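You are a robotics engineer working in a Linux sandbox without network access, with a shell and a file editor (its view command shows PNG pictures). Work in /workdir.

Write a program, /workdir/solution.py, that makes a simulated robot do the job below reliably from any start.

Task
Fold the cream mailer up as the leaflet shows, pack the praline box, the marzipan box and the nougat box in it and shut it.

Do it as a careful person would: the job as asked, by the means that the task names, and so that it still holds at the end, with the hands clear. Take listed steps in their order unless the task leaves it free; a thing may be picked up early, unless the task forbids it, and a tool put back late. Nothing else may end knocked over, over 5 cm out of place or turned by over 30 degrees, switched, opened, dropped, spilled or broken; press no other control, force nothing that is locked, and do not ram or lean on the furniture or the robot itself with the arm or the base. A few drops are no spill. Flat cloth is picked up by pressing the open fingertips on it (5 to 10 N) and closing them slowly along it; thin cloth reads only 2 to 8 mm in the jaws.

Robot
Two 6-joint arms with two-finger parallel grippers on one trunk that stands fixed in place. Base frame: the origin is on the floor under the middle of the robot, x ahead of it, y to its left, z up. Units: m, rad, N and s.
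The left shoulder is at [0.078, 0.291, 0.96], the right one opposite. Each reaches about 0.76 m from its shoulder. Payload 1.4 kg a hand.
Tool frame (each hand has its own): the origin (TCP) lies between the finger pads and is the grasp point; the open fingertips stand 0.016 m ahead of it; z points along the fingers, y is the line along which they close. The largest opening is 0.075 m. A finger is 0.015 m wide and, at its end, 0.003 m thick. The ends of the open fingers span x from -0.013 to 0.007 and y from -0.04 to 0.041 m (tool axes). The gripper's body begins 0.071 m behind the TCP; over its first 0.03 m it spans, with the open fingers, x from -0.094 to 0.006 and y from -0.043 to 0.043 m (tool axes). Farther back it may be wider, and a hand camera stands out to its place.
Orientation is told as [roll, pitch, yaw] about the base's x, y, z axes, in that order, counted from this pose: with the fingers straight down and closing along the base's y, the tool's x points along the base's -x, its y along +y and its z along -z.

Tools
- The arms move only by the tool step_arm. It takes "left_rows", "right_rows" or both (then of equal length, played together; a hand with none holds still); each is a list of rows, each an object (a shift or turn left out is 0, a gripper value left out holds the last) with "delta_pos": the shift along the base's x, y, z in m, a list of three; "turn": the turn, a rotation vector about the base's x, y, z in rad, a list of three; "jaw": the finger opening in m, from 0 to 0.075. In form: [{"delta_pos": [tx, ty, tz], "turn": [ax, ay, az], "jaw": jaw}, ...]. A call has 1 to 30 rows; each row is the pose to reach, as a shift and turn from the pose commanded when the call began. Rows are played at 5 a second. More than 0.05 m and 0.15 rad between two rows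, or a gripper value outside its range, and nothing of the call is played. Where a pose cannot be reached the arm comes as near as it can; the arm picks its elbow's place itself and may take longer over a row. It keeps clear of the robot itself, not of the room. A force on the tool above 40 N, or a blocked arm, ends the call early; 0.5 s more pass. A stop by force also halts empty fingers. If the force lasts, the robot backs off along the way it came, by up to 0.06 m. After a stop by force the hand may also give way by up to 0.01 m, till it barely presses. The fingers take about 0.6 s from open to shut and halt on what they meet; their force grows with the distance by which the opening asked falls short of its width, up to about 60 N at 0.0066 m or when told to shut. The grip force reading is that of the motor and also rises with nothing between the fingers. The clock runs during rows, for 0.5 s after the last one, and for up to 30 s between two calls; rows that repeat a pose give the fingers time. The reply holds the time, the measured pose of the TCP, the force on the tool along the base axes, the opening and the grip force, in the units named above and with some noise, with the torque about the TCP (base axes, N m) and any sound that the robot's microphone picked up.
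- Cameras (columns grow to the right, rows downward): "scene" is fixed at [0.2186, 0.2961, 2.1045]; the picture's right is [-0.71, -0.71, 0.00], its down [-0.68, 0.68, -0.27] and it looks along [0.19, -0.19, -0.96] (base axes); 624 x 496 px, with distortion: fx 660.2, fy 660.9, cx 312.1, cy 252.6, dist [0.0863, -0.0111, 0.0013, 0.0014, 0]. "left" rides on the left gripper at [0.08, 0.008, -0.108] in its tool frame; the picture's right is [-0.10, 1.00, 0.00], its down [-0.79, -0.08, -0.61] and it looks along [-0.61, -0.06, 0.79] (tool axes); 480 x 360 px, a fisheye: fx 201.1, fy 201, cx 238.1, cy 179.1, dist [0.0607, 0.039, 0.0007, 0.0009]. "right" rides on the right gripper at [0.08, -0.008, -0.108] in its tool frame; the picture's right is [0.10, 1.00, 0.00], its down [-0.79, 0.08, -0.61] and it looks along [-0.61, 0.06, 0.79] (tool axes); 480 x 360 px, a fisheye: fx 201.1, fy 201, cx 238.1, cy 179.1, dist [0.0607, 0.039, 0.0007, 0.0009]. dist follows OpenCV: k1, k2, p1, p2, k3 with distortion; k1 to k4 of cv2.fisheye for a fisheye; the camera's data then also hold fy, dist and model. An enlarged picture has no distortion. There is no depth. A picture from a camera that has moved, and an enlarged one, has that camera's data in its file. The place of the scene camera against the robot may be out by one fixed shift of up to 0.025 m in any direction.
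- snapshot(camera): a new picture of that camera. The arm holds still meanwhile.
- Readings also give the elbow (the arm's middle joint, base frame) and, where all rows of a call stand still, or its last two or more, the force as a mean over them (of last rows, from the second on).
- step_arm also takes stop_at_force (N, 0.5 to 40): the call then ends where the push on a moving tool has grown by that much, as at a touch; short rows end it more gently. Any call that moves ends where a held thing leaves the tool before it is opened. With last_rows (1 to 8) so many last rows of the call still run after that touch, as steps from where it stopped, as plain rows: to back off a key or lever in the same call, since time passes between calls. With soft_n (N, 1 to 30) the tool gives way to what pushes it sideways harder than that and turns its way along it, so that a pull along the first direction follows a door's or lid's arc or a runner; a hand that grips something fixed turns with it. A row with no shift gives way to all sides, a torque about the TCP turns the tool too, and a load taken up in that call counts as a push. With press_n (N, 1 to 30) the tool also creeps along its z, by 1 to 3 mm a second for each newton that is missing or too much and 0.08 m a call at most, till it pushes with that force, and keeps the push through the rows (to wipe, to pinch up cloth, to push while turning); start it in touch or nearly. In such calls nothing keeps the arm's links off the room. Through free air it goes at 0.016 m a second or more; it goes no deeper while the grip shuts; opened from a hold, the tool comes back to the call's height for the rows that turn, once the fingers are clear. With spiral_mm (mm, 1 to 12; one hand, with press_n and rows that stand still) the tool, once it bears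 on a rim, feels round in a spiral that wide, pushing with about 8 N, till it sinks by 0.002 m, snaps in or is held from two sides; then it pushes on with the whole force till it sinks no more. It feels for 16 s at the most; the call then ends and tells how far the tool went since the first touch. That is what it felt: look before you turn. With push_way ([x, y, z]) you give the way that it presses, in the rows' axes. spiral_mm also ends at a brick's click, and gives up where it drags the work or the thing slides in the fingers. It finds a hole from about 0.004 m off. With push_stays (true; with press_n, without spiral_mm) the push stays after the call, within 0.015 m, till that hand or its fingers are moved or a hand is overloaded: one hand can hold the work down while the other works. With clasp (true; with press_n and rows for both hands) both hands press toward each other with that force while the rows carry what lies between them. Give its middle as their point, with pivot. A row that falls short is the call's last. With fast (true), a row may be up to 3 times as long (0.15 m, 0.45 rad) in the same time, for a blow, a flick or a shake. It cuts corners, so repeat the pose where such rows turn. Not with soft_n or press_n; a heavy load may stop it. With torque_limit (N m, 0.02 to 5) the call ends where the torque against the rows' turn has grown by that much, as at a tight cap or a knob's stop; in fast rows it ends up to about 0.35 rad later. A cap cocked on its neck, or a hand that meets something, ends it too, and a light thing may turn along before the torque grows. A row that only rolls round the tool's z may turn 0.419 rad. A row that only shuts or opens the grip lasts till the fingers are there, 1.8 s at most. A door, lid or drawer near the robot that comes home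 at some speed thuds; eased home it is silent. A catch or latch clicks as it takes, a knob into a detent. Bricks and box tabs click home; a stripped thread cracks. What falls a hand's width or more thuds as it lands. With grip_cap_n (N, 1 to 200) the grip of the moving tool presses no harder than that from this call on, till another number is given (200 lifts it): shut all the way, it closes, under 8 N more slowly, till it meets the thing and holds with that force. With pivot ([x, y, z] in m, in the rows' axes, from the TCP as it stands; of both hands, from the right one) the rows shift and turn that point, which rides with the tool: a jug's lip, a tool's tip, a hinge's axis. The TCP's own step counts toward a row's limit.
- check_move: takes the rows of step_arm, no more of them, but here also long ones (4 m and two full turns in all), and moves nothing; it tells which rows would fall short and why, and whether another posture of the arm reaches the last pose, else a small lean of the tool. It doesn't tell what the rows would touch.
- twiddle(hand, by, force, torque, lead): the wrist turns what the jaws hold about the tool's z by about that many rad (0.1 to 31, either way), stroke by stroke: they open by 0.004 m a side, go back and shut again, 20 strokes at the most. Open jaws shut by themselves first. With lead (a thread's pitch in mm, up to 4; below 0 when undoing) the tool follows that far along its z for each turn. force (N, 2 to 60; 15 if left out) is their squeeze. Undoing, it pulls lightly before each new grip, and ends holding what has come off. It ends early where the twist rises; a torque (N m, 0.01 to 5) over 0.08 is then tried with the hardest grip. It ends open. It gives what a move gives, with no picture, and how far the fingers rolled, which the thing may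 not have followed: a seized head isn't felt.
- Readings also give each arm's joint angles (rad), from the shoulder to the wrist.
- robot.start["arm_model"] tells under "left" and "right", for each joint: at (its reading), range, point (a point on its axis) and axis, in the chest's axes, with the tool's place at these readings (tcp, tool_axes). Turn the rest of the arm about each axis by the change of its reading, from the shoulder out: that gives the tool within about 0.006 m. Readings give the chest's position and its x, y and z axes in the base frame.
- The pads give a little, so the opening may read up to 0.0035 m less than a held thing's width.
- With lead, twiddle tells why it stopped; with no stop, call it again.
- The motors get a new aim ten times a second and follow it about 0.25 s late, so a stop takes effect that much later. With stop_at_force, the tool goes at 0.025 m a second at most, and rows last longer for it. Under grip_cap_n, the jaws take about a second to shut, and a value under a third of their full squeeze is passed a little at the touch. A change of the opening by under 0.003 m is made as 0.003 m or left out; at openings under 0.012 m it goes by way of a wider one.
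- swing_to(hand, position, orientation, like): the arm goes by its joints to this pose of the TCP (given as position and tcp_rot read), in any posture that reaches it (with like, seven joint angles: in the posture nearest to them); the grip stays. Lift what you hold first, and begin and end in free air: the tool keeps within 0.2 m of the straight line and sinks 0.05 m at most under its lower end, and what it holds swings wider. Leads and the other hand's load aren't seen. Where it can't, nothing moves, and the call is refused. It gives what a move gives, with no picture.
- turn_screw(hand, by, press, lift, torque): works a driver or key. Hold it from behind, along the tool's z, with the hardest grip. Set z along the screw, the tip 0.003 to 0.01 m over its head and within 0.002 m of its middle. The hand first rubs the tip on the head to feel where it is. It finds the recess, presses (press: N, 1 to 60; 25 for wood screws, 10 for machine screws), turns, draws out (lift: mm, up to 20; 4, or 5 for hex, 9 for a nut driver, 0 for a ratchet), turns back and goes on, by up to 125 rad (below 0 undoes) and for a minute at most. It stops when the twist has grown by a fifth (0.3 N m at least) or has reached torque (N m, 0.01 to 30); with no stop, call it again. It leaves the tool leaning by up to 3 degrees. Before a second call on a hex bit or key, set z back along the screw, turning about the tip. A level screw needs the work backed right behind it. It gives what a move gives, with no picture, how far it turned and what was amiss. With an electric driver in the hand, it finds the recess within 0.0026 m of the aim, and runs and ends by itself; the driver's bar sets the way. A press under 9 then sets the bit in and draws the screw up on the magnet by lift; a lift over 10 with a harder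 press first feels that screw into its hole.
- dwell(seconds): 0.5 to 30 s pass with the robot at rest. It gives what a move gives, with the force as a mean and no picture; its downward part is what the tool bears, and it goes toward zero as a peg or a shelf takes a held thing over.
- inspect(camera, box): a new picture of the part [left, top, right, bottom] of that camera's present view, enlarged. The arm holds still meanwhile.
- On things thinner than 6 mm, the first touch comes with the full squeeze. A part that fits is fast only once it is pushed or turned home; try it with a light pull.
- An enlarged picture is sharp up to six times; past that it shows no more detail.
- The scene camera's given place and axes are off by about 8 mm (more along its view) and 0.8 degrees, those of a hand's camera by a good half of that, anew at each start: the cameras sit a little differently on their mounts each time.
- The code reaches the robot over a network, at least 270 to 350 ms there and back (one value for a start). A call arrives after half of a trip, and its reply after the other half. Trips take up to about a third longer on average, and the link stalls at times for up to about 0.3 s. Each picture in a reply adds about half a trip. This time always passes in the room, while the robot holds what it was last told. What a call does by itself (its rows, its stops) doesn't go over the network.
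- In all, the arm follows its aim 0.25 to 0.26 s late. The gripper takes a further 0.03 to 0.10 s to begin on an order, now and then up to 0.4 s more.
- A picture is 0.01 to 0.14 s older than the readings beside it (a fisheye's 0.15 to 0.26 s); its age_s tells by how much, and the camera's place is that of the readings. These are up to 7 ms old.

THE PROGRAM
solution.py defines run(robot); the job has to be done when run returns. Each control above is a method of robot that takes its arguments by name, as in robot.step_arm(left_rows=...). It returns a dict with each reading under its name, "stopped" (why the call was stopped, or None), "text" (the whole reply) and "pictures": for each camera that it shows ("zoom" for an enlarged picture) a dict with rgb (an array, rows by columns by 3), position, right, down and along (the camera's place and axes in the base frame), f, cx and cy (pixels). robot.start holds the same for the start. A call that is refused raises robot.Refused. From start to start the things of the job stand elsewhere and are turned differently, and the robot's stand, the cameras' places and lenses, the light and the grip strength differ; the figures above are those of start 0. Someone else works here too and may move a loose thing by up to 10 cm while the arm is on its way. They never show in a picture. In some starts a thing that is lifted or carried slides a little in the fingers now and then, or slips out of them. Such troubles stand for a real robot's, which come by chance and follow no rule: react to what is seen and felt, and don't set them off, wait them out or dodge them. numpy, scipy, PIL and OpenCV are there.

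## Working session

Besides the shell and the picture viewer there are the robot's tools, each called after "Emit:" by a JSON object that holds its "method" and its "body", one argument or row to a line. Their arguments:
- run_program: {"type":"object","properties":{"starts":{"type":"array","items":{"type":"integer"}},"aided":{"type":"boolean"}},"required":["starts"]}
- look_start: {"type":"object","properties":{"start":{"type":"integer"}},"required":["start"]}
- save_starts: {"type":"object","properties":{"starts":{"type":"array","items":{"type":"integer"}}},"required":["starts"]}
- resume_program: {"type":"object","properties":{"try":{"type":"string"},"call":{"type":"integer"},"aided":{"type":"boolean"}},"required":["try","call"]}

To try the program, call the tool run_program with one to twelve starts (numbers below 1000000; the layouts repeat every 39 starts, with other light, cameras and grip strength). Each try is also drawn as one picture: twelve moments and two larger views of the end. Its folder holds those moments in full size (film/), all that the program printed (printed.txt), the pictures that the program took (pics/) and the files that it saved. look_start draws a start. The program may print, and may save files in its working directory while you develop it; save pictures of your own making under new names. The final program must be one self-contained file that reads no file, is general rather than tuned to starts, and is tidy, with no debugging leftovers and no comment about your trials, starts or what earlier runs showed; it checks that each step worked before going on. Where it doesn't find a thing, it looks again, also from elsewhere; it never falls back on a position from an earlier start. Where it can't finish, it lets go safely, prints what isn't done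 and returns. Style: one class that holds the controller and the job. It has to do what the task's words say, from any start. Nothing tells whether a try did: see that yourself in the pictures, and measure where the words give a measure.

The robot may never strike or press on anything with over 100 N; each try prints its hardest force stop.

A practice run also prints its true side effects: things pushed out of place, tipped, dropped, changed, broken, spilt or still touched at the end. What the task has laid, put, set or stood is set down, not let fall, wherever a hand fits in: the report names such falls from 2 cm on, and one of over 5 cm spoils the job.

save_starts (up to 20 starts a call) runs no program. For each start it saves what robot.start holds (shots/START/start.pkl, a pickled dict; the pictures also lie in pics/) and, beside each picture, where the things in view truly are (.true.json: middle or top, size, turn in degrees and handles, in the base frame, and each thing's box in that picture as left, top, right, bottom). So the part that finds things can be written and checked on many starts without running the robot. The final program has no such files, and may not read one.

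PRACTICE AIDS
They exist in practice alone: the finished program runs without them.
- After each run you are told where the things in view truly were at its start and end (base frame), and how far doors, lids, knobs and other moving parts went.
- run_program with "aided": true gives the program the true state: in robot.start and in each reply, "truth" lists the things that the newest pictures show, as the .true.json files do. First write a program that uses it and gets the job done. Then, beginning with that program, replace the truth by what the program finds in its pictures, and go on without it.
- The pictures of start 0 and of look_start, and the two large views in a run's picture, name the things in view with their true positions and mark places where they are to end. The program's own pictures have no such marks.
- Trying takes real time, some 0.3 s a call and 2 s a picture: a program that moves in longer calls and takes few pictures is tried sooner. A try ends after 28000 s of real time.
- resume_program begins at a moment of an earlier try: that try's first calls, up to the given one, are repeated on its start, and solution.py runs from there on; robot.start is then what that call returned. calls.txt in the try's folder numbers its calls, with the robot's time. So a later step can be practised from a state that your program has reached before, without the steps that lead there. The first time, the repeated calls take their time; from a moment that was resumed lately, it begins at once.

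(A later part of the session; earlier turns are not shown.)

```bash
cd /workdir && ls && wc -l solution.py dev/job.py && cat dev/resume.txt 2>/dev/null
```

```text
dev
pics
runs
shots
solution.py
start0
  2519 solution.py
  2388 dev/job.py
  4907 total
064_start28 412
job.SETTLE=0.5
J.look(); gr=J.grasp((-0.023,0.2685,0),(0.8,-0.6,0),-1); J.pinch('left','tuck',gr); J.lead('left',J.course({'tuck':52}),3,2); J.peak('left','',{}); J.relax('left'); J.release('left'); job.MOST_TRIES=1
```

Emit:
{"method": "run_program", "body": {
  "starts": [0,3,5,7,9,12,15,19,24,28,33,37],
  "aided": true
}}

```text
start 0: the program ran to its end; ended at 1348 s after 439 calls; force stops 0; side effects: none; picture: runs/068_start0/film.png
truly, at the start (base frame, m): cream mailer middle [0.488, 0.235, 0.721], turned -97.0 degrees; praline box middle [0.468, -0.24, 0.739], turned 34.0 degrees; cream mailer inside top [0.492, 0.234, 0.723], turned -97.0 degrees; marzipan box middle [0.532, -0.196, 0.738], turned 34.0 degrees; nougat box middle [0.597, -0.153, 0.738], turned 34.0 degrees; cream mailer right front ear middle [0.391, 0.138, 0.721], turned to -0.0 degrees (shut 90.0, open 0.0); cream mailer front wall middle [0.404, 0.246, 0.721], turned to 0.0 degrees (shut 90.0, open 0.0); cream mailer right outer wall middle [0.473, 0.116, 0.721], turned to -0.0 degrees (shut 90.0, open 0.0); cream mailer right wall top middle [0.468, 0.081, 0.721], turned to 0.0 degrees (shut 90.0, open 0.0); cream mailer right inner wall middle [0.464, 0.047, 0.721], turned to 0.0 degrees (shut 90.0, open 0.0); cream mailer left front ear middle [0.419, 0.353, 0.721], turned to -0.0 degrees (shut 90.0, open 0.0); cream mailer right back ear middle [0.558, 0.116, 0.721], turned to 0.0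 degrees (shut 90.0, open 0.0); cream mailer left outer wall middle [0.504, 0.354, 0.721], turned to -0.0 degrees (shut 90.0, open 0.0); cream mailer back wall middle [0.573, 0.224, 0.721], turned to -0.0 degrees (shut 90.0, open 0.0); cream mailer left wall top middle [0.508, 0.388, 0.721], turned to 0.0 degrees (shut 90.0, open 0.0); treats board middle [0.532, -0.196, 0.725], turned 34.0 degrees
truly, at the end (base frame, m): cream mailer middle [0.395, 0.097, 0.721], turned -90.0 degrees; praline box middle [0.394, 0.145, 0.732], turned 92.0 degrees; cream mailer inside top [0.399, 0.097, 0.723], turned -90.0 degrees; marzipan box middle [0.397, 0.051, 0.731], turned 88.0 degrees; nougat box middle [0.401, 0.098, 0.731], turned 89.0 degrees; cream mailer left lid wing middle [0.454, 0.174, 0.842], turned to 89.5 degrees (shut 90.0, open 0.0); cream mailer right lid wing middle [0.472, -0.004, 0.831], turned to 1.2 degrees (shut 90.0, open 0.0); cream mailer right wall top middle [0.394, 0.012, 0.785], turned to 80.6 degrees (shut 90.0, open 0.0); cream mailer left wall top middle [0.396, 0.182, 0.785], turned to 80.8 degrees (shut 90.0, open 0.0); cream mailer tuck flap middle [0.479, 0.097, 0.897], turned to 70.7 degrees (shut 90.0, open 0.0); cream mailer right outer wall middle [0.394, 0.009, 0.753], turned to 89.6 degrees (shut 90.0, open 0.0); cream mailer left outer wall middle [0.396, 0.186, 0.753], turned to 89.6 degrees (shut 90.0, open 0.0); cream mailer right inner wall middle [0.394, 0.016, 0.755], turned to 98.7 degrees (shut 90.0, open 0.0); cream mailer left inner wall middle [0.396, 0.179, 0.755], turned to 98.4 degrees (shut 90.0, open 0.0); cream mailer lid middle [0.473, 0.097, 0.831], turned to -29.5 degrees (shut 90.0, open 0.0); cream mailer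 front wall middle [0.341, 0.098, 0.753], turned to 89.5 degrees (shut 90.0, open 0.0)
truly, parts that move: cream mailer right front ear turns from 90 (shut) to 0 (open) degrees: -0 at the start, -0 to 161.8 on the way, 89.5 at the end; cream mailer front wall turns from 90 (shut) to 0 (open) degrees: 0 at the start, 0 to 110.6 on the way, 89.5 at the end; cream mailer right outer wall turns from 90 (shut) to 0 (open) degrees: -0 at the start, -0 to 90.4 on the way, 89.6 at the end; cream mailer right wall top turns from 90 (shut) to 0 (open) degrees: 0 at the start, 0 to 98 on the way, 80.6 at the end; cream mailer right inner wall turns from 90 (shut) to 0 (open) degrees: 0 at the start, 0 to 107.1 on the way, 98.7 at the end; cream mailer left front ear turns from 90 (shut) to 0 (open) degrees: -0 at the start, -0 to 156.6 on the way, 89.5 at the end; cream mailer right back ear turns from 90 (shut) to 0 (open) degrees: 0 at the start, -70.2 to 168.1 on the way, 89.5 at the end; cream mailer left outer wall turns from 90 (shut) to 0 (open) degrees: -0 at the start, -0 to 90.4 on the way, 89.6 at the end

start 3: the program ran to its end; ended at 412 s after 189 calls; force stops 0; side effects: none; picture: runs/068_start3/film.png
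truly, at the start (base frame, m): cream mailer middle [0.276, 0.195, 0.721], turned -80.0 degrees; praline box middle [0.364, -0.24, 0.739], turned 131.0 degrees; cream mailer inside top [0.28, 0.196, 0.723], turned -80.0 degrees; marzipan box middle [0.313, -0.181, 0.738], turned 131.0 degrees; nougat box middle [0.261, -0.122, 0.738], turned 131.0 degrees; treats board middle [0.313, -0.181, 0.725], turned 131.0 degrees; cream mailer back wall middle [0.361, 0.211, 0.721], turned to -0.0 degrees (shut 90.0, open 0.0); cream mailer right back ear middle [0.379, 0.103, 0.721], turned to 0.0 degrees (shut 90.0, open 0.0); cream mailer right lid wing middle [0.461, 0.127, 0.721], turned to 0.0 degrees (shut 90.0, open 0.0); cream mailer lid middle [0.443, 0.226, 0.721], turned to -0.0 degrees (shut 90.0, open 0.0); cream mailer right outer wall middle [0.298, 0.077, 0.721], turned to -0.0 degrees (shut 90.0, open 0.0); cream mailer right wall top middle [0.304, 0.043, 0.721], turned to 0.0 degrees (shut 90.0, open 0.0); cream mailer left back ear middle [0.34, 0.317, 0.721], turned to 0.0 degrees (shut 90.0, open 0.0); cream mailer right inner wall middle [0.31, 0.009, 0.721], turned to 0.0 degrees (shut 90.0, open 0.0); cream mailer front wall middle [0.193, 0.18, 0.721], turned to 0.0 degrees (shut 90.0, open 0.0); cream mailer right front ear middle [0.213, 0.073, 0.721], turned to -0.0 degrees (shut 90.0, open 0.0)
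truly, at the end (base frame, m): cream mailer middle [0.276, 0.195, 0.721], turned -80.0 degrees; praline box middle [0.364, -0.24, 0.739], turned 131.0 degrees; cream mailer inside top [0.28, 0.196, 0.723], turned -80.0 degrees; marzipan box middle [0.313, -0.181, 0.738], turned 131.0 degrees; nougat box middle [0.261, -0.122, 0.738], turned 131.0 degrees; cream mailer left inner wall middle [0.242, 0.381, 0.721], turned to 0.0 degrees (shut 90.0, open 0.0); cream mailer left wall top middle [0.249, 0.348, 0.721], turned to 0.0 degrees (shut 90.0, open 0.0); cream mailer left outer wall middle [0.255, 0.313, 0.721], turned to -0.0 degrees (shut 90.0, open 0.0); cream mailer left back ear middle [0.34, 0.317, 0.721], turned to 0.0 degrees (shut 90.0, open 0.0); cream mailer right back ear middle [0.379, 0.103, 0.721], turned to 0.0 degrees (shut 90.0, open 0.0); cream mailer right outer wall middle [0.298, 0.077, 0.721], turned to -0.0 degrees (shut 90.0, open 0.0); cream mailer right wall top middle [0.304, 0.043, 0.721], turned to 0.0 degrees (shut 90.0, open 0.0); cream mailer left front ear middle [0.174, 0.287, 0.721], turned to -0.0 degrees (shut 90.0, open 0.0); cream mailer right inner wall middle [0.31, 0.009, 0.721], turned to 0.0 degrees (shut 90.0, open 0.0); cream mailer back wall middle [0.361, 0.211, 0.721], turned to -0.0 degrees (shut 90.0, open 0.0); cream mailer right lid wing middle [0.461, 0.127, 0.721], turned to 0.0 degrees (shut 90.0, open 0.0)
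truly, parts that move: cream mailer back wall turns from 90 (shut) to 0 (open) degrees: -0 at the start, -0 to -0 on the way, -0 at the end; cream mailer right back ear turns from 90 (shut) to 0 (open) degrees: 0 at the start, 0 to 0 on the way, 0 at the end; cream mailer right lid wing turns from 90 (shut) to 0 (open) degrees: 0 at the start, 0 to 0 on the way, 0 at the end; cream mailer lid turns from 90 (shut) to 0 (open) degrees: -0 at the start, -0 to -0 on the way, -0 at the end; cream mailer right outer wall turns from 90 (shut) to 0 (open) degrees: -0 at the start, -0 to -0 on the way, -0 at the end; cream mailer right wall top turns from 90 (shut) to 0 (open) degrees: 0 at the start, 0 to 0 on the way, 0 at the end; cream mailer left back ear turns from 90 (shut) to 0 (open) degrees: 0 at the start, 0 to 0 on the way, 0 at the end; cream mailer right inner wall turns from 90 (shut) to 0 (open) degrees: 0 at the start, 0 to 0 on the way, 0 at the end

start 5: the program ran to its end; ended at 1575 s after 521 calls; force stops 0; side effects: none; picture: runs/068_start5/film.png
truly, at the start (base frame, m): cream mailer middle [0.335, 0.194, 0.721], turned 140.0 degrees; praline box middle [0.362, -0.311, 0.739], turned 115.0 degrees; cream mailer inside top [0.333, 0.191, 0.723], turned 140.0 degrees; marzipan box middle [0.329, -0.24, 0.738], turned 115.0 degrees; nougat box middle [0.297, -0.169, 0.738], turned 115.0 degrees; treats board middle [0.329, -0.24, 0.725], turned 115.0 degrees; cream mailer back wall middle [0.28, 0.128, 0.721], turned to -0.0 degrees (shut 90.0, open 0.0); cream mailer left back ear middle [0.364, 0.059, 0.721], turned to 0.0 degrees (shut 90.0, open 0.0); cream mailer lid middle [0.226, 0.064, 0.721], turned to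 -0.0 degrees (shut 90.0, open 0.0); cream mailer left outer wall middle [0.427, 0.116, 0.721], turned to -0.0 degrees (shut 90.0, open 0.0); cream mailer left lid wing middle [0.303, -0.001, 0.721], turned to 0.0 degrees (shut 90.0, open 0.0); cream mailer left wall top middle [0.454, 0.094, 0.721], turned to 0.0 degrees (shut 90.0, open 0.0); cream mailer right back ear middle [0.198, 0.199, 0.721], turned to 0.0 degrees (shut 90.0, open 0.0); cream mailer front wall middle [0.39, 0.259, 0.721], turned to 0.0 degrees (shut 90.0, open 0.0); cream mailer right lid wing middle [0.149, 0.129, 0.721], turned to -0.0 degrees (shut 90.0, open 0.0); cream mailer left inner wall middle [0.48, 0.072, 0.721], turned to 0.0 degrees (shut 90.0, open 0.0)
truly, at the end (base frame, m): praline box middle [0.378, 0.144, 0.732], turned 92.0 degrees; cream mailer right wall top middle [0.38, 0.009, 0.785], turned to 82.4 degrees (shut 90.0, open 0.0); cream mailer left wall top middle [0.381, 0.18, 0.785], turned to 81.4 degrees (shut 90.0, open 0.0); cream mailer left lid wing middle [0.378, 0.171, 0.768], turned to 90.0 degrees (shut 90.0, open 0.0); cream mailer right lid wing middle [0.378, 0.026, 0.77], turned to 111.7 degrees (shut 90.0, open 0.0); cream mailer right outer wall middle [0.38, 0.006, 0.753], turned to 89.6 degrees (shut 90.0, open 0.0); cream mailer left outer wall middle [0.381, 0.183, 0.753], turned to 89.6 degrees (shut 90.0, open 0.0); cream mailer lid middle [0.381, 0.094, 0.791], turned to 81.9 degrees (shut 90.0, open 0.0); cream mailer tuck flap middle [0.329, 0.095, 0.769], turned to 97.0 degrees (shut 90.0, open 0.0); cream mailer front wall middle [0.326, 0.095, 0.753], turned to 89.8 degrees (shut 90.0, open 0.0); treats board middle [0.329, -0.24,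 0.725], turned 115.0 degrees
truly, parts that move: cream mailer back wall turns from 90 (shut) to 0 (open) degrees: -0 at the start, -0 to 158.6 on the way, 91.2 at the end; cream mailer left back ear turns from 90 (shut) to 0 (open) degrees: 0 at the start, -40 to 157.5 on the way, 89.5 at the end; cream mailer lid turns from 90 (shut) to 0 (open) degrees: -0 at the start, -56.7 to 81.9 on the way, 81.9 at the end; cream mailer left outer wall turns from 90 (shut) to 0 (open) degrees: -0 at the start, -0 to 90.4 on the way, 89.6 at the end; cream mailer left lid wing turns from 90 (shut) to 0 (open) degrees: 0 at the start, -1.1 to 169.1 on the way, 90 at the end; cream mailer left wall top turns from 90 (shut) to 0 (open) degrees: 0 at the start, 0 to 98.2 on the way, 81.4 at the end; cream mailer right back ear turns from 90 (shut) to 0 (open) degrees: 0 at the start, -70.3 to 164.1 on the way, 89.5 at the end; cream mailer front wall turns from 90 (shut) to 0 (open) degrees: 0 at the start, 0 to 111.2 on the way, 89.8 at the end

start 7: the program ran to its end; ended at 1371 s after 435 calls; force stops 0; side effects: none; picture: runs/068_start7/film.png
truly, at the start (base frame, m): cream mailer middle [0.475, 0.051, 0.721], turned 22.0 degrees; praline box middle [0.534, -0.207, 0.739], turned -146.0 degrees; cream mailer inside top [0.473, 0.055, 0.723], turned 22.0 degrees; marzipan box middle [0.469, -0.25, 0.738], turned -146.0 degrees; nougat box middle [0.404, -0.293, 0.738], turned -146.0 degrees; treats board middle [0.469, -0.25, 0.725], turned -146.0 degrees; cream mailer left front ear middle [0.406, -0.068, 0.721], turned to -0.0 degrees (shut 90.0, open 0.0); cream mailer left back ear middle [0.342, 0.088, 0.721], turned to 0.0 degrees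 (shut 90.0, open 0.0); cream mailer left inner wall middle [0.3, -0.021, 0.721], turned to -0.0 degrees (shut 90.0, open 0.0); cream mailer left wall top middle [0.331, -0.008, 0.721], turned to -0.0 degrees (shut 90.0, open 0.0); cream mailer left lid wing middle [0.317, 0.17, 0.721], turned to 0.0 degrees (shut 90.0, open 0.0); cream mailer left outer wall middle [0.364, 0.006, 0.721], turned to -0.0 degrees (shut 90.0, open 0.0); cream mailer front wall middle [0.507, -0.027, 0.721], turned to 0.0 degrees (shut 90.0, open 0.0); cream mailer back wall middle [0.442, 0.131, 0.721], turned to -0.0 degrees (shut 90.0, open 0.0); cream mailer lid middle [0.41, 0.208, 0.721], turned to -0.0 degrees (shut 90.0, open 0.0); cream mailer tuck flap middle [0.379, 0.282, 0.721], turned to -0.0 degrees (shut 90.0, open 0.0)
truly, at the end (base frame, m): cream mailer middle [0.37, 0.089, 0.721], turned -87.0 degrees; praline box middle [0.371, 0.137, 0.732], turned -84.0 degrees; cream mailer inside top [0.374, 0.089, 0.723], turned -87.0 degrees; marzipan box middle [0.382, 0.048, 0.731], turned -89.0 degrees; nougat box middle [0.378, 0.097, 0.731], turned -86.0 degrees; cream mailer left lid wing middle [0.422, 0.17, 0.842], turned to 88.2 degrees (shut 90.0, open 0.0); cream mailer right lid wing middle [0.453, -0.007, 0.831], turned to -0.3 degrees (shut 90.0, open 0.0); cream mailer tuck flap middle [0.452, 0.094, 0.898], turned to 71.4 degrees (shut 90.0, open 0.0); cream mailer left wall top middle [0.365, 0.174, 0.785], turned to 81.4 degrees (shut 90.0, open 0.0); cream mailer right wall top middle [0.375, 0.004, 0.785], turned to 82.3 degrees (shut 90.0, open 0.0); cream mailer left outer wall middle [0.365, 0.177, 0.753], turned to 89.6 degrees (shut 90.0, open 0.0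); cream mailer lid middle [0.447, 0.093, 0.831], turned to -27.9 degrees (shut 90.0, open 0.0); cream mailer left inner wall middle [0.365, 0.17, 0.755], turned to 97.9 degrees (shut 90.0, open 0.0); cream mailer right outer wall middle [0.375, 0.0, 0.753], turned to 89.6 degrees (shut 90.0, open 0.0); cream mailer right inner wall middle [0.375, 0.007, 0.754], turned to 97.0 degrees (shut 90.0, open 0.0); cream mailer front wall middle [0.316, 0.086, 0.753], turned to 89.6 degrees (shut 90.0, open 0.0)
truly, parts that move: cream mailer left front ear turns from 90 (shut) to 0 (open) degrees: -0 at the start, -0 to 157.8 on the way, 89.5 at the end; cream mailer left back ear turns from 90 (shut) to 0 (open) degrees: 0 at the start, -67.2 to 159.1 on the way, 89.5 at the end; cream mailer left inner wall turns from 90 (shut) to 0 (open) degrees: -0 at the start, -0 to 106 on the way, 97.9 at the end; cream mailer left wall top turns from 90 (shut) to 0 (open) degrees: -0 at the start, -0 to 98.2 on the way, 81.4 at the end; cream mailer left lid wing turns from 90 (shut) to 0 (open) degrees: 0 at the start, -1.1 to 164.9 on the way, 88.2 at the end; cream mailer left outer wall turns from 90 (shut) to 0 (open) degrees: -0 at the start, -0 to 90.4 on the way, 89.6 at the end; cream mailer front wall turns from 90 (shut) to 0 (open) degrees: 0 at the start, 0 to 111.1 on the way, 89.6 at the end; cream mailer back wall turns from 90 (shut) to 0 (open) degrees: -0 at the start, -0 to 157.6 on the way, 90.6 at the end

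start 9: the program ran to its end; ended at 954 s after 292 calls; force stops 0; side effects: none; picture: runs/068_start9/film.png
truly, at the start (base frame, m): cream mailer middle [0.355, 0.099, 0.721], turned -40.0 degrees; praline box middle [0.411, -0.346, 0.739], turned 133.0 degrees; cream mailer inside top [0.357, 0.102, 0.723], turned -40.0 degrees; marzipan box middle [0.358, -0.289, 0.738], turned 133.0 degrees; nougat box middle [0.305, -0.232, 0.738], turned 133.0 degrees; cream mailer front wall middle [0.3, 0.034, 0.721], turned to 0.0 degrees (shut 90.0, open 0.0); cream mailer left front ear middle [0.217, 0.105, 0.721], turned to -0.0 degrees (shut 90.0, open 0.0); cream mailer right front ear middle [0.383, -0.036, 0.721], turned to -0.0 degrees (shut 90.0, open 0.0); treats board middle [0.358, -0.289, 0.725], turned 133.0 degrees; cream mailer left outer wall middle [0.263, 0.177, 0.721], turned to -0.0 degrees (shut 90.0, open 0.0); cream mailer right outer wall middle [0.446, 0.021, 0.721], turned to -0.0 degrees (shut 90.0, open 0.0); cream mailer left wall top middle [0.237, 0.199, 0.721], turned to 0.0 degrees (shut 90.0, open 0.0); cream mailer back wall middle [0.41, 0.164, 0.721], turned to -0.0 degrees (shut 90.0, open 0.0); cream mailer right wall top middle [0.473, -0.001, 0.721], turned to 0.0 degrees (shut 90.0, open 0.0); cream mailer left inner wall middle [0.211, 0.221, 0.721], turned to 0.0 degrees (shut 90.0, open 0.0); cream mailer left back ear middle [0.326, 0.233, 0.721], turned to 0.0 degrees (shut 90.0, open 0.0)
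truly, at the end (base frame, m): cream mailer middle [0.401, 0.115, 0.721], turned -90.0 degrees; praline box middle [0.411, -0.346, 0.739], turned 133.0 degrees; cream mailer inside top [0.405, 0.115, 0.723], turned -90.0 degrees; marzipan box middle [0.358, -0.289, 0.738], turned 133.0 degrees; nougat box middle [0.305, -0.232, 0.738], turned 133.0 degrees; cream mailer left front ear middle [0.336, 0.224, 0.749], turned to 1.2 degrees (shut 90.0, open 0.0); cream mailer left lid wing middle [0.492, 0.214, 0.83], turned to 0.0 degrees (shut 90.0, open 0.0); cream mailer left outer wall middle [0.402, 0.235, 0.722], turned to 0.3 degrees (shut 90.0, open 0.0); cream mailer front wall middle [0.334, 0.115, 0.75], turned to 65.9 degrees (shut 90.0, open 0.0); cream mailer left wall top middle [0.402, 0.27, 0.722], turned to 1.1 degrees (shut 90.0, open 0.0); cream mailer left back ear middle [0.465, 0.223, 0.75], turned to -9.9 degrees (shut 90.0, open 0.0); cream mailer right lid wing middle [0.489, 0.014, 0.831], turned to 5.2 degrees (shut 90.0, open 0.0); cream mailer right inner wall middle [0.4, 0.016, 0.788], turned to 72.4 degrees (shut 90.0, open 0.0); cream mailer left inner wall middle [0.403, 0.304, 0.723], turned to 0.2 degrees (shut 90.0, open 0.0); cream mailer right wall top middle [0.4, -0.013, 0.774], turned to 36.7 degrees (shut 90.0, open 0.0); cream mailer lid middle [0.491, 0.114, 0.83], turned to -19.2 degrees (shut 90.0, open 0.0)
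truly, parts that move: cream mailer front wall turns from 90 (shut) to 0 (open) degrees: 0 at the start, 0 to 118 on the way, 65.9 at the end; cream mailer left front ear turns from 90 (shut) to 0 (open) degrees: -0 at the start, -0 to 1.8 on the way, 1.2 at the end; cream mailer right front ear turns from 90 (shut) to 0 (open) degrees: -0 at the start, -0 to 156.3 on the way, 83.1 at the end; cream mailer left outer wall turns from 90 (shut) to 0 (open) degrees: -0 at the start, -0 to 4.4 on the way, 0.3 at the end; cream mailer right outer wall turns from 90 (shut) to 0 (open) degrees: -0 at the start, -0.7 to 90.4 on the way, 52.7 at the end; cream mailer left wall top turns from 90 (shut) to 0 (open) degrees: 0 at the start, 0 to 5.6 on the way, 1.1 at the end; cream mailer back wall turns from 90 (shut) to 0 (open) degrees: -0 at the start, -0 to 144.4 on the way, 80.3 at the end; cream mailer right wall top turns from 90 (shut) to 0 (open) degrees: 0 at the start, 0 to 68.9 on the way, 36.7 at the end

start 12: the program ran to its end; ended at 2809 s after 501 calls; force stops 1, the hardest at 53 N; side effects: none; picture: runs/068_start12/film.png
truly, at the start (base frame, m): cream mailer middle [0.421, 0.167, 0.721], turned -84.0 degrees; praline box middle [0.623, -0.085, 0.739], turned -102.0 degrees; cream mailer inside top [0.425, 0.168, 0.723], turned -84.0 degrees; marzipan box middle [0.607, -0.161, 0.738], turned -102.0 degrees; nougat box middle [0.59, -0.237, 0.738], turned -102.0 degrees; cream mailer front wall middle [0.336, 0.158, 0.721], turned to 0.0 degrees (shut 90.0, open 0.0); cream mailer right front ear middle [0.348, 0.05, 0.721], turned to -0.0 degrees (shut 90.0, open 0.0); cream mailer right outer wall middle [0.433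, 0.048, 0.721], turned to -0.0 degrees (shut 90.0, open 0.0); cream mailer left front ear middle [0.326, 0.267, 0.721], turned to -0.0 degrees (shut 90.0, open 0.0); cream mailer right wall top middle [0.437, 0.013, 0.721], turned to 0.0 degrees (shut 90.0, open 0.0); cream mailer right inner wall middle [0.441, -0.021, 0.721], turned to 0.0 degrees (shut 90.0, open 0.0); cream mailer left outer wall middle [0.408, 0.287, 0.721], turned to -0.0 degrees (shut 90.0, open 0.0); cream mailer back wall middle [0.506, 0.176, 0.721], turned to -0.0 degrees (shut 90.0, open 0.0); cream mailer right back ear middle [0.516, 0.068, 0.721], turned to 0.0 degrees (shut 90.0, open 0.0); cream mailer left wall top middle [0.405, 0.321, 0.721], turned to 0.0 degrees (shut 90.0, open 0.0); cream mailer left back ear middle [0.493, 0.284, 0.721], turned to 0.0 degrees (shut 90.0, open 0.0)
truly, at the end (base frame, m): cream mailer middle [0.339, 0.061, 0.767], turned -94.0 degrees; praline box middle [0.623, -0.085, 0.739], turned -102.0 degrees; cream mailer inside top [0.343, 0.061, 0.765], turned -94.0 degrees; marzipan box middle [0.607, -0.161, 0.738], turned -102.0 degrees; nougat box middle [0.59, -0.237, 0.738], turned -102.0 degrees; cream mailer right front ear middle [0.336, -0.027, 0.825], turned to 85.4 degrees (shut 90.0, open 0.0); cream mailer right inner wall middle [0.387, -0.044, 0.804], turned to 73.1 degrees (shut 90.0, open 0.0); cream mailer right wall top middle [0.372, -0.07, 0.795], turned to 31.0 degrees (shut 90.0, open 0.0); cream mailer front wall middle [0.322, 0.061, 0.839], turned to 62.1 degrees (shut 90.0, open 0.0); cream mailer right outer wall middle [0.351, -0.048, 0.779], turned to 51.8 degrees (shut 90.0, open 0.0); cream mailer left front ear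 middle [0.33, 0.169, 0.84], turned to 1.3 degrees (shut 90.0, open 0.0); cream mailer left inner wall middle [0.356, 0.249, 0.773], turned to 1.1 degrees (shut 90.0, open 0.0); cream mailer left wall top middle [0.352, 0.215, 0.771], turned to 1.0 degrees (shut 90.0, open 0.0); cream mailer left outer wall middle [0.349, 0.181, 0.77], turned to 0.5 degrees (shut 90.0, open 0.0); cream mailer back wall middle [0.4, 0.057, 0.735], turned to 76.2 degrees (shut 90.0, open 0.0); cream mailer right lid wing middle [0.474, -0.047, 0.734], turned to -22.5 degrees (shut 90.0, open 0.0)
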